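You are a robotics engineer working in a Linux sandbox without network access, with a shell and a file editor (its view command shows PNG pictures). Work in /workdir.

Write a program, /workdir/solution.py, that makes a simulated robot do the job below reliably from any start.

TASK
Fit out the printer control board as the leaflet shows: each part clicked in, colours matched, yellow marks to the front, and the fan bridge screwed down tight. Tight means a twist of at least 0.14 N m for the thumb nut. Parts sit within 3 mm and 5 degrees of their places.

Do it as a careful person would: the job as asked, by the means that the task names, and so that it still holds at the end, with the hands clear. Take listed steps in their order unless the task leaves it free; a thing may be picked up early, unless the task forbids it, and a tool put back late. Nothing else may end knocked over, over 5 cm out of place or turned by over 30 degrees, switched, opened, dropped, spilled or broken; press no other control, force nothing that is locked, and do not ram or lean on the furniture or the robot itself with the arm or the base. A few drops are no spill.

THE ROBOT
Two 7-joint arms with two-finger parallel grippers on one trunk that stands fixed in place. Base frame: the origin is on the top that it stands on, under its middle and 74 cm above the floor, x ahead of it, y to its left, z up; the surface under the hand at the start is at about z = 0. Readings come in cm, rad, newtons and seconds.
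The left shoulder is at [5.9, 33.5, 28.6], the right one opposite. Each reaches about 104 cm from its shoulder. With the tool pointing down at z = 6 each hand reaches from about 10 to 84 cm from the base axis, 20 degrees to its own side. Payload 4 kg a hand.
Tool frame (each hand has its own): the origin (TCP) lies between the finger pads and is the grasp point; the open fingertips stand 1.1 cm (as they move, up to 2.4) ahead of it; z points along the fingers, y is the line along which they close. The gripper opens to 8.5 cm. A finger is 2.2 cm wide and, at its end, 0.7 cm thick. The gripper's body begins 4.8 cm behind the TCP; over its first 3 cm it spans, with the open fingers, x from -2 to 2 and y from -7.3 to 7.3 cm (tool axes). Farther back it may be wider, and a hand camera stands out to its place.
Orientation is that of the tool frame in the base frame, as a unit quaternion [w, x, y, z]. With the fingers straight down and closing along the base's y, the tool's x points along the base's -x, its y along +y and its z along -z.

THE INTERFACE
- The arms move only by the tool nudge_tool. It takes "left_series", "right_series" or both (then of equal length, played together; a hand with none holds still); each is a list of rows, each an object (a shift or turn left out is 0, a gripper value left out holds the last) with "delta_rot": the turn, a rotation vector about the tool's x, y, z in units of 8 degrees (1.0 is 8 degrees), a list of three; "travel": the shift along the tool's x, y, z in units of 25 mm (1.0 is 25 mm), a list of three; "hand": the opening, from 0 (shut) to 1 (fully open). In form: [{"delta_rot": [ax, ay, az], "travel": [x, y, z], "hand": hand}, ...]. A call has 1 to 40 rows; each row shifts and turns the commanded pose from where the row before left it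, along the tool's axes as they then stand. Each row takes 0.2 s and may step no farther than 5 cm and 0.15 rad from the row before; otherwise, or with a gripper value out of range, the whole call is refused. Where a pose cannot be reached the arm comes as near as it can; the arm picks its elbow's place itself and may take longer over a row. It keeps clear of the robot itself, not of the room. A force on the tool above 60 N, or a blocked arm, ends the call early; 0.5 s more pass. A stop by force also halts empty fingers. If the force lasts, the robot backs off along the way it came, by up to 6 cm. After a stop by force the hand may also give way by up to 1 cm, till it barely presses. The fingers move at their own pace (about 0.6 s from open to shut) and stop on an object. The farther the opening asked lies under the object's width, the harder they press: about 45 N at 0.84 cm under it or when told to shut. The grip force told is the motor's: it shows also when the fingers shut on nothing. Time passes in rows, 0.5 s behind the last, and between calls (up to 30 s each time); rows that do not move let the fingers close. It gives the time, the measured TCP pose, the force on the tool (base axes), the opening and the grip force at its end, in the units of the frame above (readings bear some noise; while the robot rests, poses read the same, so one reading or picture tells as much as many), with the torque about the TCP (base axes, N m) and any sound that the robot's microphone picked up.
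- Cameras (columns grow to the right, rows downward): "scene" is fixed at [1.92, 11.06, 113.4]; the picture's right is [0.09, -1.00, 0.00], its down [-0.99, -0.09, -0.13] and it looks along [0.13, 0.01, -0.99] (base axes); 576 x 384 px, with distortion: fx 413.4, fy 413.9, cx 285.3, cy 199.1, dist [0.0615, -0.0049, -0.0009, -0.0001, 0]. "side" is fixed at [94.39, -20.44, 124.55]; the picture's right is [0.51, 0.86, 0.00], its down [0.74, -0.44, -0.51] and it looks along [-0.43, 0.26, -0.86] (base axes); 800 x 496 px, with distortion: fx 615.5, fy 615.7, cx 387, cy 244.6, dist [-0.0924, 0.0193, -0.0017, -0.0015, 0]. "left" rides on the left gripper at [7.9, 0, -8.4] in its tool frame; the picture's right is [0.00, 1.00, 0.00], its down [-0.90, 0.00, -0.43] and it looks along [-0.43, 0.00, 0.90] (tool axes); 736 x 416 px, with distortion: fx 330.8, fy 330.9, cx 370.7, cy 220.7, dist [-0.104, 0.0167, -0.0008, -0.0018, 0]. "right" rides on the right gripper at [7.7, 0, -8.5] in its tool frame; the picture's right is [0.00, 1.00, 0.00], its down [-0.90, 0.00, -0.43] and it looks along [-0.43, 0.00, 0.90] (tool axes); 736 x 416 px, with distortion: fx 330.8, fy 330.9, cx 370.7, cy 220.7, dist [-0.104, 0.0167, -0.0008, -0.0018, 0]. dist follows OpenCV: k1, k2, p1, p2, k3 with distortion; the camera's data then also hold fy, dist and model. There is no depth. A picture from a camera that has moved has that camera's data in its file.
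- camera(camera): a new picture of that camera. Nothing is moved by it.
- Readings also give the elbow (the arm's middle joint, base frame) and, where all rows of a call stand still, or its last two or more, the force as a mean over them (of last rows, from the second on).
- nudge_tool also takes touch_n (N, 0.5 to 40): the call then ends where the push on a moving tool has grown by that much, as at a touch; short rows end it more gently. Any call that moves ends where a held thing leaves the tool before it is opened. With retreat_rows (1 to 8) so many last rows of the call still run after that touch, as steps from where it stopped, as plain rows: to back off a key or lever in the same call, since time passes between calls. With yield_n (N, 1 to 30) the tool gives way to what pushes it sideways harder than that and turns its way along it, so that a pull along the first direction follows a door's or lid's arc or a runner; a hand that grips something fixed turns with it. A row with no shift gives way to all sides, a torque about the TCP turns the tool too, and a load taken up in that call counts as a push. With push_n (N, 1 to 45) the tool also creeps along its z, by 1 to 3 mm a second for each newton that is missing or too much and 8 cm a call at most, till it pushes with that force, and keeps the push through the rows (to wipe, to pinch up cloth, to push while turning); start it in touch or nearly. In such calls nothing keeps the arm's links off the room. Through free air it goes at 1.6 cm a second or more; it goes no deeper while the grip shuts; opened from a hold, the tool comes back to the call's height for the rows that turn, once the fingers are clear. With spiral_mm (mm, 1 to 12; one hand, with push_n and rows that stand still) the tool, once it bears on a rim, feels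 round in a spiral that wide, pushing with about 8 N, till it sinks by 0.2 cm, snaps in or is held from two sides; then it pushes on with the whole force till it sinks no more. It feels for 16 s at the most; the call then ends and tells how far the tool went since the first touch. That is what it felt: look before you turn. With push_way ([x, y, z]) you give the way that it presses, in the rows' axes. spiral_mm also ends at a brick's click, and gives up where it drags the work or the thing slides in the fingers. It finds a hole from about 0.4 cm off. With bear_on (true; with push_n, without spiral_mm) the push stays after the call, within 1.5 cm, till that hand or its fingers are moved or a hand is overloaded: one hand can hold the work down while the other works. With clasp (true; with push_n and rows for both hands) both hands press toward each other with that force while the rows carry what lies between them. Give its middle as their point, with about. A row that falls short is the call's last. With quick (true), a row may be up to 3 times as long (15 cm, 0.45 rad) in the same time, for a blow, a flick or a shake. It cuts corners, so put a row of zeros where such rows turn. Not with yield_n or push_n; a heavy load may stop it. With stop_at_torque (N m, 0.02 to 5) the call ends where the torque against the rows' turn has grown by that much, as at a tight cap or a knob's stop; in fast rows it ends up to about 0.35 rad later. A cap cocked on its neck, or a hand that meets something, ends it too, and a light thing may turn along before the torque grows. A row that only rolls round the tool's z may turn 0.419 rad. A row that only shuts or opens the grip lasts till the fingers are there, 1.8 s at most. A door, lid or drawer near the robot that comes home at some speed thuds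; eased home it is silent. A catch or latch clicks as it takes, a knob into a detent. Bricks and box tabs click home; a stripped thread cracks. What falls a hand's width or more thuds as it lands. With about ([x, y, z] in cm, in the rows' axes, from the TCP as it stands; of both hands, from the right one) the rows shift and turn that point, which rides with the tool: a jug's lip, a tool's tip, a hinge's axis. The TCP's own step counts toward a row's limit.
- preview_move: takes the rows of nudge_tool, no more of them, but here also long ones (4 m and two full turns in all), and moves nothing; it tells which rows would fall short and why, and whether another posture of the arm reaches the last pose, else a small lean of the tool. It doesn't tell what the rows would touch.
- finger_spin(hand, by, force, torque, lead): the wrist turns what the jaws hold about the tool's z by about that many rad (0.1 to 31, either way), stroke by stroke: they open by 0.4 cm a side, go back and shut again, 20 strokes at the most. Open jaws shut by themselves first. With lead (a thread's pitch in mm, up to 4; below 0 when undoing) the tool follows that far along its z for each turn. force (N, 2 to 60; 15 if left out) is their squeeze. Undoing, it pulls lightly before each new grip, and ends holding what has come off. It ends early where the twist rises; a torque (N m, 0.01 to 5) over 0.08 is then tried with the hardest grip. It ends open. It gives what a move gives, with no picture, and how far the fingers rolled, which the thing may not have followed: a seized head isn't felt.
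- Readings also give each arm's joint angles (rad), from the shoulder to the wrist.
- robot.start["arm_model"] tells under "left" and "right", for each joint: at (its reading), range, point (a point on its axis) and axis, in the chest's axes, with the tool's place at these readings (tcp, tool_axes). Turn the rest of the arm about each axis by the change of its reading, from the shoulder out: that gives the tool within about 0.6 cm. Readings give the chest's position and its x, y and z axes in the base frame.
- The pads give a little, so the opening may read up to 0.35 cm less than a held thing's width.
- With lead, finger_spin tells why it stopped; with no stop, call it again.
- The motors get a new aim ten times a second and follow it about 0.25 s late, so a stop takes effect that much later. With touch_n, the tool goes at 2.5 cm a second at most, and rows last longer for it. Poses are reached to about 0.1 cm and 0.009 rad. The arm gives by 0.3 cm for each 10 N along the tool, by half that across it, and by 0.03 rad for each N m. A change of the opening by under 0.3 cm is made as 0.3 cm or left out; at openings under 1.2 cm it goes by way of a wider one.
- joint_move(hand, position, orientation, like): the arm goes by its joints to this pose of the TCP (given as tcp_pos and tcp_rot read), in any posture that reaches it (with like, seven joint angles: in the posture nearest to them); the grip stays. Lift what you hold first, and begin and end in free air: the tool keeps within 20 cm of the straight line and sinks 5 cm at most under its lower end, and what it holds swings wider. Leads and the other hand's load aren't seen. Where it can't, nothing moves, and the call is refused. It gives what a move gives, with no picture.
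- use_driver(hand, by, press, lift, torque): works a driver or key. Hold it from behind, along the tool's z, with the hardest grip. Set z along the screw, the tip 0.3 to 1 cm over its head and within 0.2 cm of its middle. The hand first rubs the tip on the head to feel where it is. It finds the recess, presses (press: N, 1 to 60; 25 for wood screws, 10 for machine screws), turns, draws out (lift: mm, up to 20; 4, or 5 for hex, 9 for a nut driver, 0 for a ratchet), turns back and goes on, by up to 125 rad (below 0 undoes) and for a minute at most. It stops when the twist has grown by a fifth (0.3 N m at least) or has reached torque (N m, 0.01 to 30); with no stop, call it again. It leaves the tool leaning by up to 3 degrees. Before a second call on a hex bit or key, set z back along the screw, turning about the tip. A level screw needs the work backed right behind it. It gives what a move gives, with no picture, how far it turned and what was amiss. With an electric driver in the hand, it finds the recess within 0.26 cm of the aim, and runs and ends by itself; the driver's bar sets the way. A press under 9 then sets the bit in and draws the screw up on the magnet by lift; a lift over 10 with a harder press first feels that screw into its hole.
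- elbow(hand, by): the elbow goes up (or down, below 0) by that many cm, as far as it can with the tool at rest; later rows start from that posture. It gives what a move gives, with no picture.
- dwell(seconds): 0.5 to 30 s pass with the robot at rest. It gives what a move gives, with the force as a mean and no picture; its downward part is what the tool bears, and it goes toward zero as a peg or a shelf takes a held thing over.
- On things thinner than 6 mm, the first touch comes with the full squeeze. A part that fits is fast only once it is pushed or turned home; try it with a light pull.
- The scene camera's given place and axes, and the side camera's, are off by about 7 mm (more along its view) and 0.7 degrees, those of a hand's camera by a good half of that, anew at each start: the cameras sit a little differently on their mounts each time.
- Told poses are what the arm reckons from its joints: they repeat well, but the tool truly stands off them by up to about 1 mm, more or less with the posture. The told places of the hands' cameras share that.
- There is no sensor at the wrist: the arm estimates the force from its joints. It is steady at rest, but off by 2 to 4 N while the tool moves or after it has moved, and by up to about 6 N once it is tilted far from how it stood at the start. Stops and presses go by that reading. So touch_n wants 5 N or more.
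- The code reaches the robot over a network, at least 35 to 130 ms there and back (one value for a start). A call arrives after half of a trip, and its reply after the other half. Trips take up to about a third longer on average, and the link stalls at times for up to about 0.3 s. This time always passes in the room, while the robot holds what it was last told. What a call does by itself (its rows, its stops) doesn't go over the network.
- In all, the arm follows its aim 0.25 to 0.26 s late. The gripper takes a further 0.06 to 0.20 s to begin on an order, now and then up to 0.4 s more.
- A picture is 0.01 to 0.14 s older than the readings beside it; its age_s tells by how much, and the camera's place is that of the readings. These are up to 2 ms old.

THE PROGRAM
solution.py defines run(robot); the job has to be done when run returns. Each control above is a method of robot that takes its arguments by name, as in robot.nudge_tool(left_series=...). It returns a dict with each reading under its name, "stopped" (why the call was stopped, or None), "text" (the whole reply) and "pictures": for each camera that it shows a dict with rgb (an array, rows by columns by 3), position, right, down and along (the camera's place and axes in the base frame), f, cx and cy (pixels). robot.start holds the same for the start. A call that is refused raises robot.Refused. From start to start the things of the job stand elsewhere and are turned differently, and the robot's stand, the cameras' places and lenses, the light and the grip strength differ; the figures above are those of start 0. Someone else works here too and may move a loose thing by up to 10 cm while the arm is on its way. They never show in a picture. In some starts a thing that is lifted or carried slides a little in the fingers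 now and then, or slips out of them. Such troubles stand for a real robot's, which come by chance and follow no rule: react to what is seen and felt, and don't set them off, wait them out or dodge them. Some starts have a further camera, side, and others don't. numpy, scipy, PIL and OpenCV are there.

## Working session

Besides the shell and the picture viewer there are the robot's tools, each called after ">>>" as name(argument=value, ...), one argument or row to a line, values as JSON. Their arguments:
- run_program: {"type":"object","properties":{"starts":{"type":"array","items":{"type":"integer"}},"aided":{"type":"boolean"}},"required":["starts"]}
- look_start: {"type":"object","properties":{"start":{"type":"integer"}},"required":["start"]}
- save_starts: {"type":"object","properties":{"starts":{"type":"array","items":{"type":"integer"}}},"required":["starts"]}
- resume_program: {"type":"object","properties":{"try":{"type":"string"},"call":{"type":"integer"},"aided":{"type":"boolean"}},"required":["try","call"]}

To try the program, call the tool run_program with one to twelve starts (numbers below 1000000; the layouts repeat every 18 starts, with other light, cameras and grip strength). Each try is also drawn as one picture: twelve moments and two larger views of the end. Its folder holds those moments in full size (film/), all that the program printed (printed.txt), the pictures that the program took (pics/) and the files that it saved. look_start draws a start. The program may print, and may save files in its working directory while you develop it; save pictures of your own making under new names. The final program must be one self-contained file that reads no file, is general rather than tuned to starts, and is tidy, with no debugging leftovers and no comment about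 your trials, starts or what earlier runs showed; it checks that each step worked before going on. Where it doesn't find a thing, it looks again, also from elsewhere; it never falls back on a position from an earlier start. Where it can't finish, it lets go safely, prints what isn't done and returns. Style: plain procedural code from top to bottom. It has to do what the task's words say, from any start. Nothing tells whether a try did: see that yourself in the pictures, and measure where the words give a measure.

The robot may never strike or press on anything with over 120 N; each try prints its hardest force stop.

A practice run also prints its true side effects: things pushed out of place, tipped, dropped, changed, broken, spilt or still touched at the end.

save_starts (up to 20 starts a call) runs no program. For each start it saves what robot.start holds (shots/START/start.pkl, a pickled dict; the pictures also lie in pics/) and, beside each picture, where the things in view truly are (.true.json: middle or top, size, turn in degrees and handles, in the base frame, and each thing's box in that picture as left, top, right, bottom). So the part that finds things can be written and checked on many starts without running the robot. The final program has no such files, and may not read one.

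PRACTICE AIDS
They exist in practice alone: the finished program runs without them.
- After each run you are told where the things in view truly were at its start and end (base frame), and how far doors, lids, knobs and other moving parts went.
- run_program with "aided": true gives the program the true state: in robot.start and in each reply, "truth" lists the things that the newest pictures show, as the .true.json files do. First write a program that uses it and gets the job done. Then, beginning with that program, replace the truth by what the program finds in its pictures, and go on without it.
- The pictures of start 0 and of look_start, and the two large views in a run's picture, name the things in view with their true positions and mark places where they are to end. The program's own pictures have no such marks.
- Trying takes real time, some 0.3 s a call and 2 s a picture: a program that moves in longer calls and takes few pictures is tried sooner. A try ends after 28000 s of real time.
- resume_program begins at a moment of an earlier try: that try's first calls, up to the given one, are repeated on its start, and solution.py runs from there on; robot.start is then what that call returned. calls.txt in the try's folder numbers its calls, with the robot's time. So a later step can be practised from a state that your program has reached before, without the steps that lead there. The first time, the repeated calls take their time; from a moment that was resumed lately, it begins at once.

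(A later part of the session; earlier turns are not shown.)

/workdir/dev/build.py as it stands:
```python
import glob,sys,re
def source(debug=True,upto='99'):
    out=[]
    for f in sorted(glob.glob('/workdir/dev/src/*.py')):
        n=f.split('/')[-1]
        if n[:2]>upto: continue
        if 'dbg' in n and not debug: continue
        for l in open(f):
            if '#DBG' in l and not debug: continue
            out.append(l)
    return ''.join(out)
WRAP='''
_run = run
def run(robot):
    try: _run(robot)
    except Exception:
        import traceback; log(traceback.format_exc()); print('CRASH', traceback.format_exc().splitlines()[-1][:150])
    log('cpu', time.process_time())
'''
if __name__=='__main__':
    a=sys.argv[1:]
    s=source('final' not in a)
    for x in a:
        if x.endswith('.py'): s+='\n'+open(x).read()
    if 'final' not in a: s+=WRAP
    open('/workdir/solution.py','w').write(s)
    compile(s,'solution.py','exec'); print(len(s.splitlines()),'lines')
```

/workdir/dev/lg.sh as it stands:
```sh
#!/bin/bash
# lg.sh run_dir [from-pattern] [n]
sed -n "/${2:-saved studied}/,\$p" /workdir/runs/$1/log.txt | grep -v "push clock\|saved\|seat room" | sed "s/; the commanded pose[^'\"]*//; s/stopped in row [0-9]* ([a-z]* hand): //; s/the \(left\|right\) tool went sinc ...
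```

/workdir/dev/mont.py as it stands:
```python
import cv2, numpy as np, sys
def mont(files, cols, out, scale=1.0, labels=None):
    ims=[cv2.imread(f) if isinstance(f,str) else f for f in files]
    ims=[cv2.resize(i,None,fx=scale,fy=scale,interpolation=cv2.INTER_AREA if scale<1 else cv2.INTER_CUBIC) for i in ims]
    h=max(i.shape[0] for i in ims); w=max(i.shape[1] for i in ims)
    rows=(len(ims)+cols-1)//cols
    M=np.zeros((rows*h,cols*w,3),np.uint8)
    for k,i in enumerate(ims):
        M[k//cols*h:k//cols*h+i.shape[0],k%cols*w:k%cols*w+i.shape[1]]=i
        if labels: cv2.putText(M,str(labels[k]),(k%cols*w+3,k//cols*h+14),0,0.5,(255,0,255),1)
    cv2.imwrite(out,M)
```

```bash
cd /workdir/dev; W=210 ./lg.sh 014_start93 "==== processor" 150 | sed '/==== red/,$d' | grep -v "push \|reply"; cat inh.py
```

```text
[ 481] ==== processor module
[ 487] looked left 2 [29.06 22.3 0.64] tilt 0.00 colours 2.52 edges 0.62
[ 487] pick plan left value 7.08 hold 0.59 bite 0.85 direct 5.00 pass 0.00 w 4.45 5.55 lean 0.00 jaw [ 0. -1. -0.] way [-0. 0. -1.] 8
[ 493] before grip [0. 0.01 0. ] 2.54 0.67
[ 499] grip left 4.48 for 4.45
[ 501] in hand [ 0.01 0.02 -0.01] [-0.02 0.01 0.09] colours 2.66 edges 0.67 [3.96 3.6 ]
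[ 505] board seen [-0.04 0.06 0. ] [-0. 0. 0.03] 0.56
[ 521] sunk to [ 0.16 -0.01 -0.22] of 0.60 clicks 0
[ 534] pressed [ 0.02 -0.03 -0.27] [-7.3 9.1 39.5] 0
[ 540] looked left 2 [33.32 -4.85 2.37] tilt 2.05 colours 2.10 edges 0.77
[ 540] pick plan left value 6.64 hold 0.71 bite 0.30 direct 4.90 pass 0.00 w 1.80 2.90 lean 1.10 jaw [1. 0. 0.] way [ 0. -0.03 -1. ] 8
[ 550] before grip [-0.03 0.04 0. ] 2.08 0.82
[ 558] grip left 1.20 for 1.80
[ 564] looked left 2 [33.23 -4.82 2.24] tilt 0.00 colours 1.85 edges 0.68
[ 564] pick plan left value 6.94 hold 0.59 bite 0.43 direct 5.00 pass 0.00 w 4.45 5.55 lean 0.00 jaw [0. 1. 0.] way [-0. -0. -1.] 8
[ 573] before grip [ 0.03 -0.24 0. ] 1.91 0.68
[ 581] grip left 4.48 for 4.45
[ 584] in hand [-0.16 -0.02 -0.01] [ 0.08 0.08 -0.15] colours 2.04 edges 0.69 [3.38 3.03]
[ 586] board seen [ 0.01 -0.01 0.01] [0. 0. 0.1] 0.58
[ 594] sunk to [-0.06 0.01 0.04] of 0.60 clicks 0
[ 606] pressed [ 0.05 -0.01 -0.27] [-7.2 9.2 40.3] 0
[ 612] looked left 2 [33.18 -4.17 2.24] tilt 0.00 colours 2.23 edges 0.68
[ 612] pick plan left value 5.92 hold 0.58 bite 0.13 direct 5.00 pass 0.00 w 1.80 2.90 lean 0.00 jaw [-1. -0. 0.] way [ 0. -0. -1.] 8
[ 627] before grip [0.02 0.04 0. ] 2.33 0.68
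[ 635] grip left 1.20 for 1.80
[ 642] looked left 2 [33.23 -4.07 2.24] tilt 0.00 colours 2.11 edges 0.63
[ 642] pick plan left value 4.93 hold 0.59 bite 0.79 direct 5.00 pass 0.00 w 4.45 5.55 lean 0.00 jaw [ 0. -1. -0.] way [-0. 0. -1.] 8
[ 652] before grip [0.05 0.22 0. ] 1.81 0.68
[ 660] grip left 4.48 for 4.45
[ 663] in hand [-0.04 0.02 -0.01] [-0.02 0.05 0.12] colours 2.24 edges 0.61 [3.46 3.08]
[ 665] board seen [-0.05 0.07 0. ] [-0. 0. 0.06] 0.56
[ 673] sunk to [ 0.09 0.02 -0.02] of 0.60 clicks 0
[ 686] pressed [ 0.08 -0.03 0. ] [-5.8 10.9 40.2] 0
[ 692] looked left 2 [33.35 -4.63 2.61] tilt 1.40 colours 2.04 edges 0.71
[ 692] pick plan left value 4.98 hold 0.73 bite 0.30 direct 4.94 pass 0.00 w 1.80 2.90 lean 0.65 jaw [1. 0. 0.] way [ 0. -0.02 -1. ] 8
[ 701] before grip [-0. -0.09 0. ] 2.01 0.70
[ 706] grip left 1.20 for 1.80
[ 713] looked left 2 [33.35 -4.99 2.32] tilt 2.24 colours 2.00 edges 0.83
[ 713] pick plan left value 4.31 hold 0.61 bite 0.24 direct 4.85 pass 0.00 w 1.80 2.90 lean 0.74 jaw [-1. -0. 0.] way [ 0. -0.04 -1. ] 8
[ 725] before grip [ 0.02 -0.09 -0. ] 2.27 0.70
[ 730] grip left 1.20 for 1.80
[ 737] looked left 2 [33.33 -4.99 2.24] tilt 0.00 colours 2.13 edges 0.60
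[ 737] pick plan left value 4.65 hold 0.57 bite 0.37 direct 4.87 pass 0.00 w 4.45 5.55 lean 0.00 jaw [0. 1. 0.] way [ 0. 0. -1.] 8
[ 747] before grip [-0.11 -0.12 0. ] 2.12 0.66
[ 753] grip left 4.48 for 4.45
[ 755] in hand [-0.14 -0.01 -0.01] [ 0.03 0.08 -0.05] colours 2.03 edges 0.70 [3.38 3.06]
[ 757] board seen [-0. -0.03 -0. ] [0. 0. 0.03] 0.55
[ 764] sunk to [-0.03 0.01 0.03] of 0.60 clicks 0
[ 776] pressed [ 0. -0.01 -0. ] [-4.3 10.3 40. ] 0
[ 782] looked left 2 [33.13 -4.15 2.59] tilt 2.35 colours 1.91 edges 0.78
[ 782] pick plan left value 3.04 hold 0.59 bite 0.43 direct 5.00 pass 0.00 w 4.45 5.55 lean 2.35 jaw [0. 1. 0.] way [-0. -0. -1.] 8
[ 791] before grip [ 0.01 -0.13 0. ] 1.87 0.74
[ 799] grip left 4.51 for 4.45
[ 801] in hand [-0.09 -0.02 -0. ] [ 0.05 0.07 -0.11] colours 2.17 edges 0.57 [3.33 3.18]
[ 803] board seen [-0.02 -0.04 0.01] [0. 0. 0.01] 0.55
[ 813] sunk to [0.18 0.07 0.18] of 0.60 clicks 1
from lib import *
def true_of(v,name,near):
    key=name.replace('left ','').replace('right ','')
    c=[t for t in (v.get('truth') or []) if key in t['name']]
    return min(c,key=lambda t:np.linalg.norm(np.array(t['centre'])-near)) if c else None
n=sys.argv[1]
for s in sys.argv[2:]:
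    parts={p.name:p for p in make_parts()}
    last=None
    for nm,c,d in load_dump(rundir(int(s),n)):
        if nm=='view':
            last=d
            if d['tag'] in parts:
                t=true_of(d,d['tag'],d['tool'][:3,3])
                if t and np.linalg.norm(carry(inverse(d['tool']),np.array(t['centre']))-2*Z)<2.6 and t['centre'][2]>2.5:
                    print(s,'%4d'%c,d['tag'][:12],d['hand'][0],'gap',d['gap'],'true in tool',carry(inverse(d['tool']),np.array(t['centre'])).round(2),'tilt',t['tilt'],'tool lean %.0f'%(np.arccos(min(1,-d['tool'][2,2]))/DEG))
        if nm=='fit' and d['what']=='held' and d['n']==1:
            print('                             est',carry(inverse(last['tool'])@d['frame'],middle_of(parts[d['name']].thing)).round(2),'tilt %.0f'%tilt_of(d['frame']))
```

```bash
cd /workdir/dev; cat fits.py; grep -n "^def " lib.py; python3 inh.py 014 93 | awk '$2>480 && $2<820 || $1=="est"' | grep -A1 processor | grep -v "^--"; grep -n "def finger_tip" -A22 src/*.py | cut -d: -f2- | cut -c1-170
```

```text
from lib import *
def load_fits(s,n):
    cell=load_cell(None,rundir(s,n)+'/studied.pkl'); M={h.name:h.mount for h in cell.hands}
    V=[];out=[]
    for nm,c,d in load_dump(rundir(s,n)):
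        if nm=='view': V.append(d); V=V[-3:]
        if nm=='fit': out.append(Record(t=c,views=[unpack(x,M) for x in V[-d['n']:]],thing=part_named(cell,d['name']).thing,**d))
    return cell,out
if __name__=='__main__':
    ims=[]
    for a in sys.argv[1:]:
        n,s,ts=a.split(':'); cell,F=load_fits(int(s),n)
        for t in ts.split(','):
            f=min(F,key=lambda f:abs(f.t-float(t)))
            for v in f.views:
                im=overlay(v,f.thing,f.frame,out=310,step=.08 if 'bridge' not in f.name else .3); cv2.putText(im,'%s %d %s'%(s,f.t,f.what),(3,14),0,.5,(0,255,255),1); ims.append(im)
    mont(ims,4,'/tmp/a.png',1)
8:def Rq(q): return Rotation.from_quat([q[1],q[2],q[3],q[0]]).as_matrix()
9:def bgr(im): return np.ascontiguousarray((im if im.dtype==np.uint8 else (np.clip(im,0,1)*255).astype(np.uint8))[:,:,::-1])
10:def overlay(view,thing,frame,size=None,out=400,step=0.06,color=(255,0,255),gamma=.8):
22:def load_dump(path):
29:def unpack(d,mounts=None):
36:def rundir(s,n='008'): return '/workdir/runs/%s_start%d'%(n,s)
37:def crop(v,p,size,out=260):
40:def log(*a): print(' '.join(np.array2string(x, precision=3, suppress_small=True, max_line_width=200) if isinstance(x, np.ndarray) else ('%.2f' % x if isinstance(x, (float, np.floating)) else str(x)) for x in a))
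41:def dump(*a): pass
42:def load_views(s,n='008',mounts=None):
51:def yaw_of(F): return np.arctan2(F[1,0],F[0,0])/DEG
52:def kind_shape(n):
62:def tilt_of(F): return np.arccos(np.clip(F[2,2],-1,1))/DEG
64:def ortho(v,F,x,y,z,res=.04):
68:def load_run(s,n,name='studied'):
72:def show_map(M,on): return np.stack([np.clip(128+60*layer(M,'pale'),0,255),np.clip(80+60*layer(M,'vague'),0,255),on*90],-1).astype(np.uint8)[::-1,::-1].transpose(1,0,2).copy()
93  501 processor mo l gap 4.48 true in tool [0.29 0.16 1.68] tilt 0 tool lean 0
                             est [-0.    0.02  1.72] tilt 0
93  504 processor mo l gap 4.48 true in tool [0.3  0.13 1.66] tilt 0 tool lean 0
93  583 processor mo l gap 4.48 true in tool [-0.08 -0.07  2.  ] tilt 1 tool lean 0
                             est [-0.18 -0.02  2.1 ] tilt 0
93  585 processor mo l gap 4.48 true in tool [-0.07 -0.04  2.05] tilt 1 tool lean 0
93  662 processor mo l gap 4.48 true in tool [0.34 0.19 1.73] tilt 1 tool lean 0
                             est [-0.07  0.02  1.76] tilt 0
93  665 processor mo l gap 4.48 true in tool [0.35 0.1  1.68] tilt 1 tool lean 0
93  754 processor mo l gap 4.48 true in tool [ 0.22 -0.05  2.13] tilt 0 tool lean 0
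                             est [ 0.17 -0.01  2.18] tilt 0
93  756 processor mo l gap 4.48 true in tool [ 0.26 -0.02  2.12] tilt 0 tool lean 0
93  801 processor mo l gap 4.51 true in tool [-0.12  0.01  2.24] tilt 0 tool lean 2
                             est [-0.08 -0.02  2.15] tilt 2
93  803 processor mo l gap 4.51 true in tool [-0.14 -0.07  2.2 ] tilt 2 tool lean 1
                             est [-0.93 -0.    2.28] tilt 87
36:def finger_tip(gap):
src/20_paints.py-37-    """How far the fingertips stand ahead of the TCP."""
src/20_paints.py-38-    return np.sqrt(5.75 ** 2 - (gap / 2 - 0.55) ** 2) - 3.32
src/20_paints.py-39-
src/20_paints.py-40-

src/20_paints.py-42-    tip, face = finger_tip(gap), gap / 2
src/20_paints.py-43-    solids = [box("vague", 0, 0, -9, -4.8, 5, 9)]

src/20_paints.py-45-        solids += [box("black", 0, side * (face + 0.06), tip - 3.75, tip, 2.2, 0.12),
src/20_paints.py-46-                   box("grey", 0, side * (face + 0.41), tip - 3.75, tip, 2.2, 0.58),
src/20_paints.py-47-                   box("vague", 0, side * (face + 1.0), tip - 4, tip - 0.6, 1.5, 0.6),
src/20_paints.py-48-                   box("vague", 0, side * (face + 1.7), tip - 8, tip - 3.6, 3.6, 4.2)]
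src/20_paints.py-49-    return shape(solids)
```

```bash
cd /workdir/dev; python3 fits.py 014:93:487,493,501,540,550,573,584,612
```

```text
(no output)
```

View /tmp/a.png

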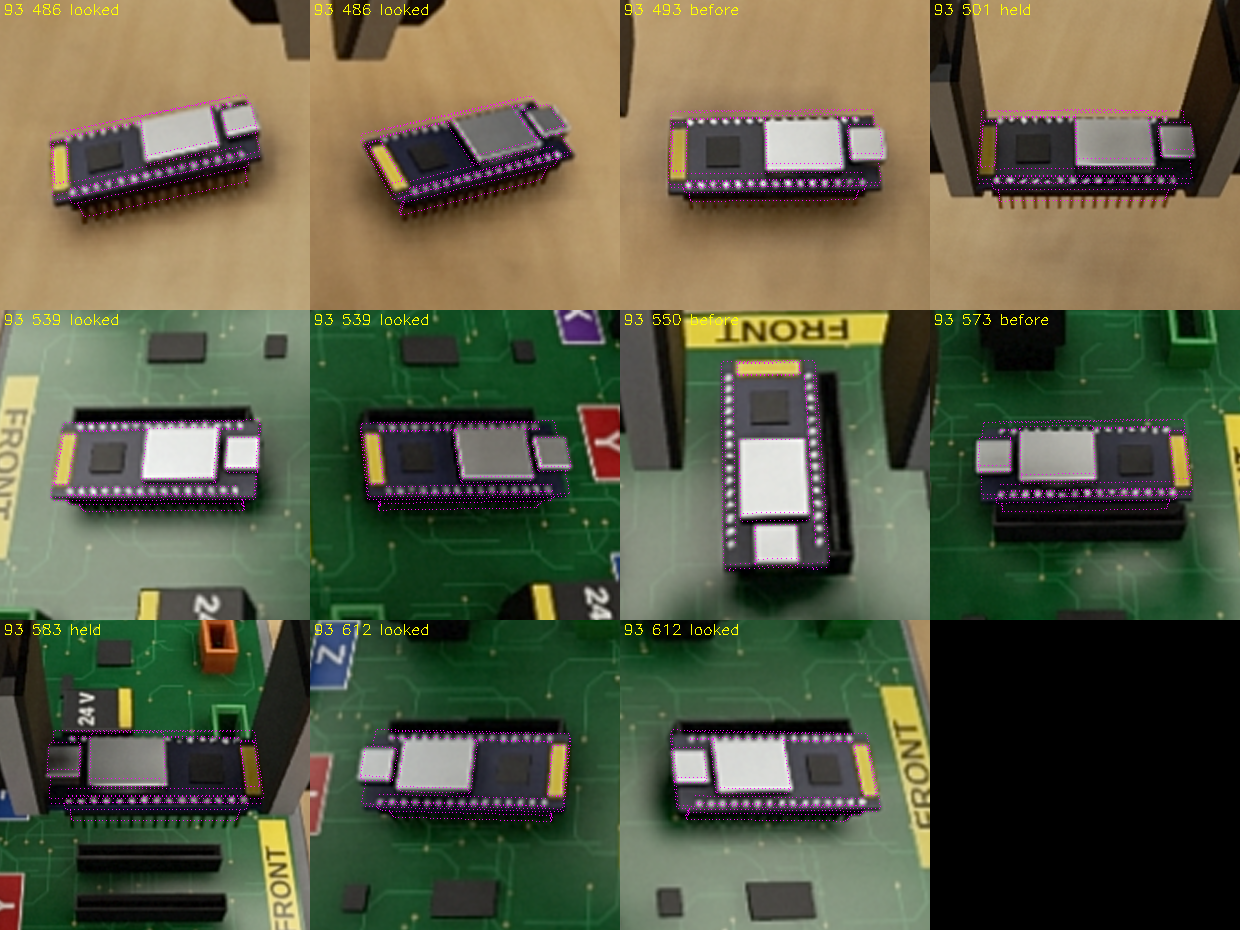

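```bash
cd /workdir/dev; cat src/31_edges.py src/32_regions.py src/20_paints.py | cut -c1-200
```

```text
def edge_points(thing, eye, step):
    """Points on the outlines of the thing's solids as seen from an eye: solid, place in it, direction."""
    solids, places, directions = [], [], []
    for k, half in enumerate(thing.half):
        if thing.round[k]:
            angle = np.pi * cell_middles(np.pi * half[0], min(step, half[0]))
            ring = np.stack([np.cos(angle), np.sin(angle), 0 * angle], 1)
            lines = [(ring + side * Z, np.cross(Z, ring)) for side in (-1, 1)]
            across = unit(np.cross(Z, eye - thing.middle[k] + 1e-6 * X))
            lines += [(side * across + cell_middles(half[2], step)[:, None] * Z, Z) for side in (-1, 1)]
        else:
            lines = [(cell_middles(half[i], step)[:, None] * a + s * b + t * c, a)
                     for i, (a, b, c) in enumerate(((X, Y, Z), (Y, Z, X), (Z, X, Y))) if half[i] > 0.1
                     for s in (-1, 1) for t in (-1, 1)]
        for place, direction in lines:
            solids.append(np.full(len(place), k))
            places.append(place)
            directions.append(np.broadcast_to(direction, place.shape))
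    return np.concatenate(solids), np.concatenate(places), np.concatenate(directions)


def paint_along(thing, frame, eye, rays, hiders):
    """Range and paint that each ray meets first; hiders are (thing, pose) pairs, and OPEN is none."""
    reach, paint = np.full(len(rays), np.inf), np.full(len(rays), OPEN)
    own = np.zeros(len(rays), bool)
    for k, (other, other_frame) in enumerate([(thing, frame)] + list(hiders)):
        low, high = bounds(other)
        middle, radius = carry(other_frame, (low + high) / 2) - eye, np.linalg.norm(high - low) / 2
        near = np.flatnonzero(middle @ middle - np.maximum(rays @ middle, 0) ** 2 < radius ** 2)
        if len(near):
            far, solid = cast(other, carry(inverse(other_frame), eye), rays[near] @ other_frame[:3, :3])
            hit = far < reach[near]
            reach[near[hit]], paint[near[hit]], own[near[hit]] = far[hit], other.paint[solid[hit]], k == 0
    return reach, paint, own


def match_edges(view, thing, frame, search, step, hiders):
    """Pair points on the thing's colour edges with the nearest fitting edge in the picture."""
    camera = camera_pose(view)
    eye = camera[:3, 3]
    solid, place, direction = edge_points(thing, carry(inverse(frame), eye), step)
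    local = thing.middle[solid] + thing.half[solid] * place
    points = carry(frame, local)
    pixel, depth = project(view, points, camera)
    keep = in_picture(view, pixel, depth, search + 3)
    keep[keep] = paint_along(thing, frame, eye, unit(points[keep] - eye), hiders)[0] > \
        np.linalg.norm(points[keep] - eye, axis=1) - 0.04
    solid, place, local, points, pixel, depth = (a[keep] for a in (solid, place, local, points, pixel, depth))
    direction = direction[keep] @ frame[:3, :3].T
    sideways = unit(np.cross(points - eye, direction)) * depth[:, None] / view.focal[0]
    sides = [paint_along(thing, frame, eye, unit(points + by * sideways - eye), hiders)
             for by in (-2.0, -0.7, 0.7, 2.0)]
    before, after = sides[1][1], sides[2][1]
    bend = np.minimum(sides[0][0], 999) + np.minimum(sides[3][0], 999) - 2 * np.linalg.norm(points - eye, axis=1)
    crease = sides[1][2] & sides[2][2] & (np.abs(bend) > 2 * depth / view.focal[0])
    keep = ((before != after) | crease) & (sides[0][1] == before) & (sides[3][1] == after)
    keep &= (sides[1][2] | (before == OPEN)) & (sides[2][2] | (after == OPEN)) | \
        (sides[1][2] & (sides[2][0] > sides[1][0])) | (sides[2][2] & (sides[1][0] > sides[2][0]))
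    keep &= ~np.isin(before, (PINS, VAGUE)) & ~np.isin(after, (PINS, VAGUE))
    if not keep.any():
        return None
    solid, place, local, points, pixel, direction, sideways, before, after = (
        a[keep] for a in (solid, place, local, points, pixel, direction, sideways, before, after))
    along = unit(project(view, points + 0.01 * direction, camera)[0] - pixel)
    normal = np.stack([-along[:, 1], along[:, 0]], 1)
    normal *= np.sign(((project(view, points + sideways, camera)[0] - pixel) * normal).sum(1))[:, None]
    offsets = np.arange(-search - 2, search + 2.1, 0.5)
    line = pixel[:, None] + offsets[:, None] * normal[:, None]
    profile = sum(sample(view.image, line + by * along[:, None]) for by in (-1, 0, 1)) * view.gain / 3
    first = np.where((before == OPEN)[:, None], profile[:, :3].mean(1), PAINT_COLOURS[before])
    second = np.where((after == OPEN)[:, None], profile[:, -3:].mean(1), PAINT_COLOURS[after])
    crease = before == after
    profile = profile ** 2 / (profile.max(1, keepdims=True) + profile.min(1, keepdims=True) + 0.01)
    rise = ((profile[:, 4:] - profile[:, :-4]) * unit(second - first * ~crease[:, None])[:, None]).sum(2)
    rise[crease] = np.abs(rise[crease])
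    offsets = offsets[2:-2]
    peaks = (rise[:, 1:-1] >= rise[:, :-2]) & (rise[:, 1:-1] > rise[:, 2:])
    best = (np.where(peaks, rise[:, 1:-1], 0) * np.exp(-0.5 * (offsets[1:-1] / search) ** 2)).argmax(1) + 1
    row = np.arange(len(best))
    left, top, right = rise[row, best - 1], rise[row, best], rise[row, best + 1]
    found = offsets[best] + 0.25 * (left - right) / np.minimum(left - 2 * top + right, -1e-6)
    weight = np.where(peaks[row, best - 1], np.clip((top - 0.02) / 0.12, 0, 1), 0)
    return Record(view=view, solid=solid, place=place, local=local, normal=normal, weight=weight, crease=crease,
                  target=(pixel * normal).sum(1) + np.clip(found, -search - 1, search + 1))


def edge_errors(match, frame, camera):
    return (project(match.view, carry(frame, match.local), camera)[0] * match.normal).sum(1) - match.target


def solve(errors, weight, start, spread, scale, mean=0.0):
    """Robust least squares for pixel errors, with a normal prior of the given spread on each unknown."""
    value = np.array(start, float)
    base = errors(value)
    slope = np.stack([(errors(value + 1e-4 * e) - base) / 1e-4 for e in np.eye(len(value))], 1)
    change = np.zeros(len(value))
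    for soft in (3 * scale, 2 * scale, scale, scale, scale):
        trust = weight / (1 + ((base + slope @ change) / soft) ** 2) ** 2
        change = -np.linalg.solve(slope.T @ (trust[:, None] * slope) + np.diag(1 / np.square(spread)),
                                  slope.T @ (trust * base) + (value - mean) / np.square(spread))
    return value + change


def fit_edges(thing, frame, views, searches, step, spread=(0.5, 0.5, 0.5, 0.2, 0.2, 0.2), axes=None, known=()):
    """Refine a pose till the thing's edges lie on those in the views. Gives it with the last matches.

    The spread tells how far it may shift along and turn about the axes, its own if none are given."""
    hinge = pose(frame[:3, :3] if axes is None else axes, carry(frame, np.mean(bounds(thing), 0)))
    rest, change, matches = inverse(hinge) @ frame, np.zeros(6), []
    for search in searches:
        matches = [m for m in (match_edges(v, thing, frame, search, step, v.hiders + list(known)) for v in views) if m]
        if not matches:
            break
        cameras = [camera_pose(m.view) for m in matches]
        change = solve(lambda six: np.concatenate([edge_errors(m, hinge @ twist(six) @ rest, c)
                                                   for m, c in zip(matches, cameras)]),
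                       np.concatenate([m.weight for m in matches]), change, np.array(spread), 0.3 * search + 0.2)
        frame = hinge @ twist(change) @ rest
    return frame, matches


def edge_agreement(matches, frame):
    """The share of the expected edge points that have a clear edge within a pixel."""
    if not matches:
        return 0.0
    agree = np.concatenate([(m.weight * (np.abs(edge_errors(m, frame, camera_pose(m.view))) < 1))[~m.crease]
                            for m in matches])
    return float(agree.sum() / (len(agree) + 1))


def directions_index(ways):
    """The cell of a 24 x 12 grid on the sphere that each direction falls into."""
    around = (np.arctan2(ways[..., 1], ways[..., 0]) / (2 * np.pi) % 1 * 24).astype(int) % 24
    return around * 12 + (np.arccos(np.clip(ways[..., 2], -1, 1)) / np.pi * 11.999).astype(int)


def surface_of(thing):
    """Points over the thing's surface, their paints, and the area that each shows in each direction."""
    if "surface" in thing.cache:
        return thing.cache["surface"]
    low, high = bounds(thing)
    step = np.sqrt(((high - low) * np.roll(high - low, 1)).sum() / 200)
    points, normals, areas, paints = [], [], [], []
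    for paint, middle, half, is_round in zip(thing.paint, thing.middle, thing.half, thing.round):
        for axis in (2,) if is_round else range(3):
            first, second = np.eye(3)[[axis - 1, axis - 2]] * half
            grid = np.array(list(itertools.product(cell_middles(first.max(), step), cell_middles(second.max(), step))))
            area = 4 * first.max() * second.max() / len(grid)
            grid = grid[np.linalg.norm(grid, axis=1) < (1 if is_round else 2)]
            for normal in np.eye(3)[axis] * [[-1], [1]]:
                points.append(middle + normal * half + grid @ np.array([first, second]))
                normals.append(np.tile(normal, (len(grid), 1)))
                areas.append(np.full(len(grid), area))
        if is_round:
            grid = np.array(list(itertools.product(cell_middles(np.pi * half[0], step), cell_middles(half[2], step))))
            normals.append(np.c_[np.cos(np.pi * grid[:, 0]), np.sin(np.pi * grid[:, 0]), np.zeros(len(grid))])
            points.append(middle + (normals[-1] + grid[:, 1:] * Z) * half)
            areas.append(np.full(len(grid), 4 * np.pi * half[0] * half[2] / len(grid)))
        paints += [paint] * (sum(map(len, points)) - len(paints))
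    points, normals, areas, paints = (*map(np.concatenate, (points, normals, areas)), np.array(paints))
    outer = (distance_to(thing, points + 0.002 * normals) > 0) & (paints != VAGUE) & (areas > 0.1 * step ** 2)
    points, normals, areas, paints = points[outer], normals[outer], areas[outer], paints[outer]
    shown = []
    for around, down in itertools.product((np.arange(24) + 0.5) * np.pi / 12, (np.arange(12) + 0.5) * np.pi / 12):
        way = np.array([np.cos(around) * np.sin(down), np.sin(around) * np.sin(down), np.cos(down)])
        free = cast(thing, points + 0.002 * normals, np.tile(way, (len(points), 1)))[1] < 0
        shown.append(free * areas * np.maximum(normals @ way, 0))
    thing.cache["surface"] = points.astype(np.float32), paints, np.array(shown, np.float32)
    return thing.cache["surface"]


def evidence(view, centre, radius, known):
    """A close-up of the view around a point, telling for each paint how much better than the known
    things it explains each pixel, and how far off those things are."""
    eye = camera_pose(view)[:3, 3]
    distance, way = np.linalg.norm(centre - eye), unit(centre - eye)
    across = unit(np.cross(camera_pose(view)[:3, 1], way))
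    axes = np.stack([across, np.cross(way, across), way], 1)
    span = radius / np.sqrt(max(distance ** 2 - radius ** 2, 0.3 * distance ** 2))
    size = int(np.clip(2 * span * view.focal[0], 24, 110))
    line = span * cell_middles(size / 2, 1)
    rays = unit(np.stack([*np.meshgrid(line, line), np.ones((size, size))], -1)) @ axes.T
    pixel, depth = project(view, eye + distance * rays)
    reach, paint, _ = paint_along(TABLE, pose(), eye, rays.reshape(-1, 3), view.hiders + known)
    reach = np.where(in_picture(view, pixel, depth, 1).ravel(), reach * (rays @ way).ravel(), 0)
    gain = cv2.GaussianBlur(gain_over(view, pixel, paint).reshape(size, size, -1), (0, 0), 0.7).reshape(size * size, -1)
    return Record(camera=inverse(pose(axes, eye)), size=size, focal=size / 2 / span, gain=gain,
                  distance=np.float32(distance), reach=reach.astype(np.float32), weight=min(1.0, 22 / distance) ** 2,
                  share=(reach.reshape(size, size)[size // 3:-size // 3, size // 3:-size // 3] > distance - radius).mean())


def region_score(thing, frames, closeups):
    """For each pose, the evidence over the area that the thing would show, and that area."""
    points, paints, shown = surface_of(thing)
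    total, area = np.zeros(len(frames)), np.zeros(len(frames))
    middle = np.mean(bounds(thing), 0)
    for closeup in closeups:
        seen = (closeup.camera @ frames).astype(np.float32)
        x, y, depth = (seen[:, k, :3] @ points.T + seen[:, k, 3:] for k in range(3))
        column, row = (np.clip(v * closeup.focal / np.maximum(depth, 1) + closeup.size / 2, 0, closeup.size - 1)
                       .astype(np.int32) for v in (x, y))
        index = row * closeup.size + column
        weight = shown[directions_index(unit(inverse(seen)[:, :3, 3] - middle))] * (closeup.reach[index] > depth - 0.3)
        weight *= (closeup.distance / np.maximum(depth, 1)) ** 2
        total += closeup.weight * (weight * closeup.gain[index, paints]).sum(1)
        area += closeup.weight * weight.sum(1)
    return total, area


def climb(score, frames, pivot, spread, keep, rounds=9, tries=14):
    """Improve many poses by ever smaller random shifts and turns (base axes), dropping the weaker ones."""
    random = np.random.default_rng(2)
    values = score(frames)
    counts = np.geomspace(len(frames), min(keep, len(frames)), rounds).round().astype(int)
    for count, scale in zip(counts, np.geomspace(1, 0.15, rounds)):
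        best = np.argsort(-values)[:count]
        frames, values = frames[best], values[best]
        steps = random.normal(size=(count, tries * max(1, 12 // count), 6)) * np.array(spread) * scale
        steps[:, ::2, 3:] *= 0.3
        rots = turn(steps[..., 3:]) @ frames[:, None, :3, :3]
        moved = pose(rots, carry(frames, pivot[None]) + steps[..., :3] - rots @ pivot)
        scores = score(moved.reshape(-1, 4, 4)).reshape(count, -1)
        better = scores.max(1) > values
        frames[better], values[better] = moved[np.arange(count), scores.argmax(1)][better], scores.max(1)[better]
    order = np.argsort(-values)
    return frames[order], values[order]
PAINT_NAMES = list(PAINTS) + ["vague", "open"]
WOOD, BLACK, PALE, PINS, VAGUE, OPEN = map(PAINT_NAMES.index, ("wood", "black", "pale", "pins", "vague", "open"))
PAINT_COLOURS = np.array([tones[2][:3] for tones in PAINTS.values()] + [(128, 128, 128)] * 2) / 255
LEVELS = 56


def hue_and_light(colours):
    red, green, blue = np.moveaxis(np.log(colours + 0.06), -1, 0)
    return np.stack([red - green, blue - green, (red + green + blue) / 3], -1).astype(np.float32)


def paint_table():
    """The likelihood of every colour under each paint."""
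    levels = 1.5 * ((np.arange(LEVELS) + 0.5) / LEVELS) ** 2
    colours = hue_and_light(np.stack(np.meshgrid(levels, levels, levels, indexing="ij"), -1)).T.copy()
    table = []
    for tones in np.array(list(PAINTS.values())):
        stops = np.c_[hue_and_light(tones[:, :3] / 255), tones[:, 3:] / 100]
        stops = np.c_[stops, np.full(4, 0.06 + 0.05 * np.ptp(stops[:, 2]))].astype(np.float32)
        total = 0
        for tone in np.concatenate([np.linspace(a, b, 4) for a, b in zip(stops, stops[1:])]):
            near = 1 / (1 + sum(((colours[k] - tone[k]) / tone[3 + k]) ** 2 for k in range(3)) / 5)
            total = total + (near * near) ** 2 / tone[3:].prod() / 12
        table.append(total.T)
    return np.stack(table + [np.mean(table, 0) + 1] * 2, -1).astype(np.float32)


PAINT_TABLE = paint_table()


def paint_odds(colours):
    index = (np.sqrt(np.clip(colours / 1.5, 0, 0.999)) * LEVELS).astype(int)
    return PAINT_TABLE[index[..., 0], index[..., 1], index[..., 2]]


def finger_tip(gap):
    """How far the fingertips stand ahead of the TCP."""
    return np.sqrt(5.75 ** 2 - (gap / 2 - 0.55) ** 2) - 3.32


def finger_shape(gap):
    tip, face = finger_tip(gap), gap / 2
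    solids = [box("vague", 0, 0, -9, -4.8, 5, 9)]
    for side in (-1, 1):
        solids += [box("black", 0, side * (face + 0.06), tip - 3.75, tip, 2.2, 0.12),
                   box("grey", 0, side * (face + 0.41), tip - 3.75, tip, 2.2, 0.58),
                   box("vague", 0, side * (face + 1.0), tip - 4, tip - 0.6, 1.5, 0.6),
                   box("vague", 0, side * (face + 1.7), tip - 8, tip - 3.6, 3.6, 4.2)]
    return shape(solids)
```

```bash
cd /workdir/dev; cat src/10_geometry.py src/30_camera.py| cut -c1-200; sed -n 1,60p src/33_find.py; cat lib.py | sed -n 1,40p
```

```text
# ---------------------------------------------------------------- geometry

X, Y, Z = np.eye(3)
DEG = np.pi / 180
DOWN = np.diag([-1.0, 1.0, -1.0])


def unit(v):
    return v / np.maximum(np.linalg.norm(v, axis=-1, keepdims=True), 1e-12)


def turn(vector):
    """Rotation matrices for one rotation vector or many."""
    vector = np.array(vector, float)
    return Rotation.from_rotvec(vector.reshape(-1, 3)).as_matrix().reshape(vector.shape + (3,))


def turn_vector(rot):
    return Rotation.from_matrix(rot.reshape(-1, 3, 3)).as_rotvec().reshape(rot.shape[:-1])


def angle_between(a, b):
    return np.arccos(np.clip(((a * b).sum((-1, -2)) - 1) / 2, -1, 1))


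def pose(rot=np.eye(3), at=(0, 0, 0)):
    rot, at = np.asarray(rot), np.asarray(at)
    result = np.zeros(np.broadcast_shapes(rot.shape[:-2], at.shape[:-1]) + (4, 4))
    result[..., :3, :3], result[..., :3, 3], result[..., 3, 3] = rot, at, 1
    return result


def shift(x=0.0, y=0.0, z=0.0):
    return pose(at=(x, y, z))


def twist(six):
    return pose(turn(six[..., 3:6]), six[..., :3])


def inverse(frame):
    rot = np.swapaxes(frame[..., :3, :3], -1, -2)
    return pose(rot, -(rot @ frame[..., :3, 3:])[..., 0])


def carry(frame, points):
    """Points given in a frame, in the axes that the frame stands in."""
    if frame.ndim == 2:
        return points @ frame[:3, :3].T + frame[:3, 3]
    return points @ np.swapaxes(frame[..., :3, :3], -1, -2) + frame[..., None, :3, 3]


def sphere_points(count):
    k = np.arange(count) + 0.5
    z = 1 - 2 * k / count
    return np.stack([np.sqrt(1 - z * z) * np.cos(2.39996 * k), np.sqrt(1 - z * z) * np.sin(2.39996 * k), z], 1)


def box(paint, x, y, low, high, width, depth):
    return paint, (x, y, (low + high) / 2), (width / 2, depth / 2, (high - low) / 2), False


def rod(paint, x, y, low, high, diameter):
    return paint, (x, y, (low + high) / 2), (diameter / 2, diameter / 2, (high - low) / 2), True


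def shape(solids):
    """A rigid thing made of upright boxes and rods, each in one paint."""
    paint, middle, half, is_round = zip(*solids)
    return Record(paint=np.array([PAINT_NAMES.index(p) for p in paint]), middle=np.array(middle, float),
                  half=np.array(half, float), round=np.array(is_round), cache={})


def is_ring(thing):
    return thing.round.all()


def is_reversible(thing):
    """Whether a thing is the same upside down."""
    return is_ring(thing) and np.ptp(thing.middle[:, 2]) < 0.01


def bounds(thing):
    return (thing.middle - thing.half).min(0), (thing.middle + thing.half).max(0)


def cast(thing, origin, rays):
    """How far each ray goes till it meets the thing, and the solid that it meets (-1 for none)."""
    start = (origin[..., None, :] - thing.middle).astype(np.float32)
    way = np.where(np.abs(rays) < 1e-7, 1e-7, rays)[:, None, :].astype(np.float32)
    half = thing.half.astype(np.float32)
    centre = [-start[..., k] / way[..., k] for k in range(3)]
    spread = [half[:, k] / np.abs(way[..., k]) for k in range(3)]
    near = np.maximum(centre[0] - spread[0], centre[1] - spread[1])
    far = np.minimum(centre[0] + spread[0], centre[1] + spread[1])
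    if thing.round.any():
        ox, oy, dx, dy = start[..., thing.round, 0], start[..., thing.round, 1], way[..., 0], way[..., 1]
        flat = dx * dx + dy * dy
        chord = (flat * half[thing.round, 0] ** 2 - (ox * dy - oy * dx) ** 2) / flat ** 2
        chord = np.sign(chord) * np.sqrt(np.abs(chord))
        near[:, thing.round] = -(ox * dx + oy * dy) / flat - chord
        far[:, thing.round] = -(ox * dx + oy * dy) / flat + chord
    near, far = np.maximum(near, centre[2] - spread[2]), np.minimum(far, centre[2] + spread[2])
    near = np.where((near <= far) & (far > 0), near, np.inf)
    reach = near.min(1)
    return reach, np.where(np.isfinite(reach), near.argmin(1), -1)


def distance_to(thing, points):
    """Signed distance from points in the thing's frame to its surface."""
    offset = np.abs(points[:, None, :].astype(np.float32) - thing.middle.astype(np.float32))
    x, y, z = (offset[..., k] - thing.half[:, k].astype(np.float32) for k in range(3))
    if thing.round.any():
        x[:, thing.round] = np.hypot(offset[:, thing.round, 0], offset[:, thing.round, 1]) - thing.half[thing.round, 0]
        y[:, thing.round] = -9
    outside = np.sqrt(np.maximum(x, 0) ** 2 + np.maximum(y, 0) ** 2 + np.maximum(z, 0) ** 2)
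    return (outside + np.minimum(np.maximum(np.maximum(x, y), z), 0)).min(1)


def cell_middles(half, step):
    count = max(1, int(round(2 * half / step)))
    return (np.arange(count) + 0.5) / count * 2 - 1


# ---------------------------------------------------------------- pictures

def make_view(picture, mount):
    """A picture with its camera's data. mount is the shared correction of that camera's place."""
    axes = np.stack([picture[k] for k in ("right", "down", "along")], 1)
    told = pose(Rotation.from_matrix(axes).as_matrix(), np.array(picture["position"], float))
    return Record(image=np.ascontiguousarray(picture["rgb"]), told=told, mount=mount, hiders=[],
                  focal=np.array([picture["f"], picture.get("fy", picture["f"])], float),
                  centre=np.array([picture["cx"], picture["cy"]], float),
                  lens=np.array(picture.get("dist", np.zeros(5)), float))


def table_gain(image, usual, tolerance):
    """Factors that bring the wood in a picture to its true colour; the usual ones if it shows too little wood."""
    tint = np.log((image[::3, ::3].reshape(-1, 3) + 0.5) * usual / PAINT_COLOURS[WOOD])
    wood = tint[(np.abs(tint - tint[:, 1:2]).max(1) < tolerance) & (tint[:, 1] > -0.7)]
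    if len(wood) < 0.06 * len(tint):
        return usual.astype(np.float32)
    return (usual / np.exp(np.median(wood - wood[:, 1:2], 0) + np.percentile(wood[:, 1], 60))).astype(np.float32)


def camera_pose(view):
    return view.told @ twist(view.mount)


def project(view, points, camera=None):
    """Pixels and depths of base-frame points."""
    camera = camera_pose(view) if camera is None else camera
    seen = (points - camera[:3, 3]) @ camera[:3, :3]
    depth = seen[..., 2]
    x, y = (np.clip(seen[..., k] / np.maximum(depth, 1e-3), -1.8, 1.8) for k in (0, 1))
    k1, k2, p1, p2, k3 = view.lens
    r2 = x * x + y * y
    gain = 1 + r2 * (k1 + r2 * (k2 + r2 * k3))
    bent = np.stack([x * gain + 2 * p1 * x * y + p2 * (r2 + 2 * x * x),
                     y * gain + 2 * p2 * x * y + p1 * (r2 + 2 * y * y)], -1)
    return bent * view.focal + view.centre, depth


def pixel_rays(view, pixels):
    matrix = np.array([[view.focal[0], 0, view.centre[0]], [0, view.focal[1], view.centre[1]], [0, 0, 1]])
    flat = cv2.undistortPoints(np.asarray(pixels, float).reshape(-1, 1, 2), matrix, view.lens)[:, 0]
    return unit(np.c_[flat, np.ones(len(flat))]) @ camera_pose(view)[:3, :3].T


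def in_picture(view, pixel, depth, margin):
    size = np.array(view.image.shape[1::-1]) - 1
    return (depth > 1) & (pixel >= margin).all(-1) & (pixel <= size - margin).all(-1)


def sample(image, pixel):
    return cv2.remap(image, pixel.astype(np.float32), None, cv2.INTER_LINEAR,
                     borderMode=cv2.BORDER_REPLICATE).astype(np.float32)


# ---------------------------------------------------------------- finding things

GRID_STEP = 0.5
GRID = np.stack(np.meshgrid(np.arange(-10, 70, GRID_STEP), np.arange(-68, 86, GRID_STEP), [0.8]), -1)[:, :, 0]
FLAT = np.array([1, 1, 0, 0, 0, 1])


def gain_over(view, pixel, paint):
    """How much better each paint explains the pixels than the paints that are expected there."""
    odds = paint_odds(sample(view.image, pixel) * view.gain).reshape(len(paint), -1)
    expected = 0.8 * odds[np.arange(len(odds)), paint] + 0.2 * odds[:, VAGUE]
    return np.clip(np.log(0.95 * odds + 0.05 * odds[:, VAGUE:VAGUE + 1]) - np.log(expected)[:, None], -3, 3)


def table_map(views, known):
    """The mean evidence for each paint over a grid just above the table.

    Pale wood hardly differs from the table in colour, so its evidence is that of a light ridge."""
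    total, count = 0, 0.7
    for view in views:
        eye = camera_pose(view)[:3, 3]
        pixel, depth = project(view, GRID)
        seen = in_picture(view, pixel, depth, 1).ravel()
        away = (GRID - eye).reshape(-1, 3)
        reach, paint = np.zeros(len(away)), np.full(len(away), VAGUE)
        reach[seen], paint[seen], _ = paint_along(TABLE, pose(), eye, unit(away[seen]), view.hiders + known)
        weight = ((reach > np.linalg.norm(away, axis=1) - 2) * unit(away)[:, 2] ** 2).astype(np.float32)
        gain = np.maximum(gain_over(view, pixel, paint), -1)
        light = np.log(sample(view.image, pixel).sum(2) + 20)
        wooden = cv2.erode(((gain[:, VAGUE] < 0.5) & (paint == WOOD)).reshape(light.shape) * 1.0, np.ones((5, 5)))
        gain[:, PALE] = (wooden * np.clip(20 * (light - cv2.GaussianBlur(light, (0, 0), 1.6)), -2, 2)).ravel()
        total, count = total + weight[:, None] * gain, count + weight[:, None]
    return (total / count).reshape(GRID.shape[:2] + (-1,))


def table_extent(evidence_map):
    """The cells of the grid that lie within the table's edges."""
    wood = cv2.erode((evidence_map[..., VAGUE] < -0.3).astype(np.uint8), np.ones((3, 3)))
    outline = max(cv2.findContours(wood, cv2.RETR_EXTERNAL, cv2.CHAIN_APPROX_SIMPLE)[0], key=cv2.contourArea)
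    corners = cv2.boxPoints(cv2.minAreaRect(outline)).round().astype(np.int32)
    return cv2.fillConvexPoly(np.zeros_like(wood), corners, 1).astype(bool)


def tops_of(level, apart, count):
    """The cells of the highest local maxima of a map."""
    window = np.ones((2 * int(apart / GRID_STEP) + 1,) * 2)
    rows, columns = np.nonzero((level == cv2.dilate(level, window)) & (level > 0.1))
    return sorted(zip(rows, columns), key=lambda cell: -level[cell])[:count]


def stamp(level, thing, paint, angles, count):
    """The level poses in which the thing's paint, seen from above, best matches a map."""
    size = int(np.linalg.norm(np.abs(bounds(thing)).max(0)[:2]) / GRID_STEP) + 4
    line = np.arange(-size, size + 1) * GRID_STEP
    above = np.stack(np.meshgrid(line, line, [50.0]), -1).reshape(-1, 3)
    scores = []
    for angle in angles:
        solid = cast(thing, above @ turn(angle * Z), np.tile(-Z, (len(above), 1)))[1].reshape(len(line), -1)
import sys,pickle,time,json,glob,os
sys.path.insert(0,'/workdir/dev')
from build import source
open('/tmp/_src.py','w').write(source())
exec(compile(source(),'/tmp/_src.py','exec'))
from mont import mont
np.set_printoptions(precision=3,suppress=True,linewidth=170)
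def Rq(q): return Rotation.from_quat([q[1],q[2],q[3],q[0]]).as_matrix()
def bgr(im): return np.ascontiguousarray((im if im.dtype==np.uint8 else (np.clip(im,0,1)*255).astype(np.uint8))[:,:,::-1])
def overlay(view,thing,frame,size=None,out=400,step=0.06,color=(255,0,255),gamma=.8):
    cam=camera_pose(view); eye=cam[:3,3]
    s,pl,_=edge_points(thing,carry(inverse(frame),eye),step)
    P=carry(frame,thing.middle[s]+thing.half[s]*pl)
    vis=paint_along(thing,frame,eye,unit(P-eye),view.hiders)[0]>np.linalg.norm(P-eye,axis=1)-.03
    px,d=project(view,P); ok=in_picture(view,px,d,-20); px,vis=(px[ok],vis[ok]) if ok.any() else (px,vis)
    c=(px.min(0)+px.max(0))/2; w=size or (px.max(0)-px.min(0)).max()*1.35+10
    k=out/w; M=np.array([[-k,0,out/2+k*c[0]],[0,-k,out/2+k*c[1]]])
    im=cv2.warpAffine(bgr((view.image/255.)**gamma),M,(out,out),flags=cv2.INTER_CUBIC)
    for u in px[vis]@M[:,:2].T+M[:,2]:
        if 0<=u[0]<out-1 and 0<=u[1]<out-1: im[int(round(u[1])),int(round(u[0]))]=color
    return im
def load_dump(path):
    out=[]
    with open(path if path.endswith('.pkl') else path+'/dump.pkl','rb') as f:
        while True:
            try: out.append(pickle.load(f))
            except EOFError: break
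    return out
def unpack(d,mounts=None):
    v=Record(**d)
    if not hasattr(v,'gain'):
        v.gain=table_gain(v.image,table_gain(v.image,np.ones(3)/255,.2),.09)
    v.hiders=[(Record(**t),f) for t,f in v.hiders]
    if mounts is not None: v.mount=mounts[v.hand]
    return v
def rundir(s,n='008'): return '/workdir/runs/%s_start%d'%(n,s)
def crop(v,p,size,out=260):
    px,d=project(v,np.array([p],float)); c=px[0]; k=out/(330.8/d[0]*size); M=np.array([[-k,0,out/2+k*c[0]],[0,-k,out/2+k*c[1]]])
    return cv2.warpAffine(bgr(v.image),M,(out,out),flags=cv2.INTER_CUBIC)
def log(*a): print(' '.join(np.array2string(x, precision=3, suppress_small=True, max_line_width=200) if isinstance(x, np.ndarray) else ('%.2f' % x if isinstance(x, (float, np.floating)) else str(x)) for x in a))
```

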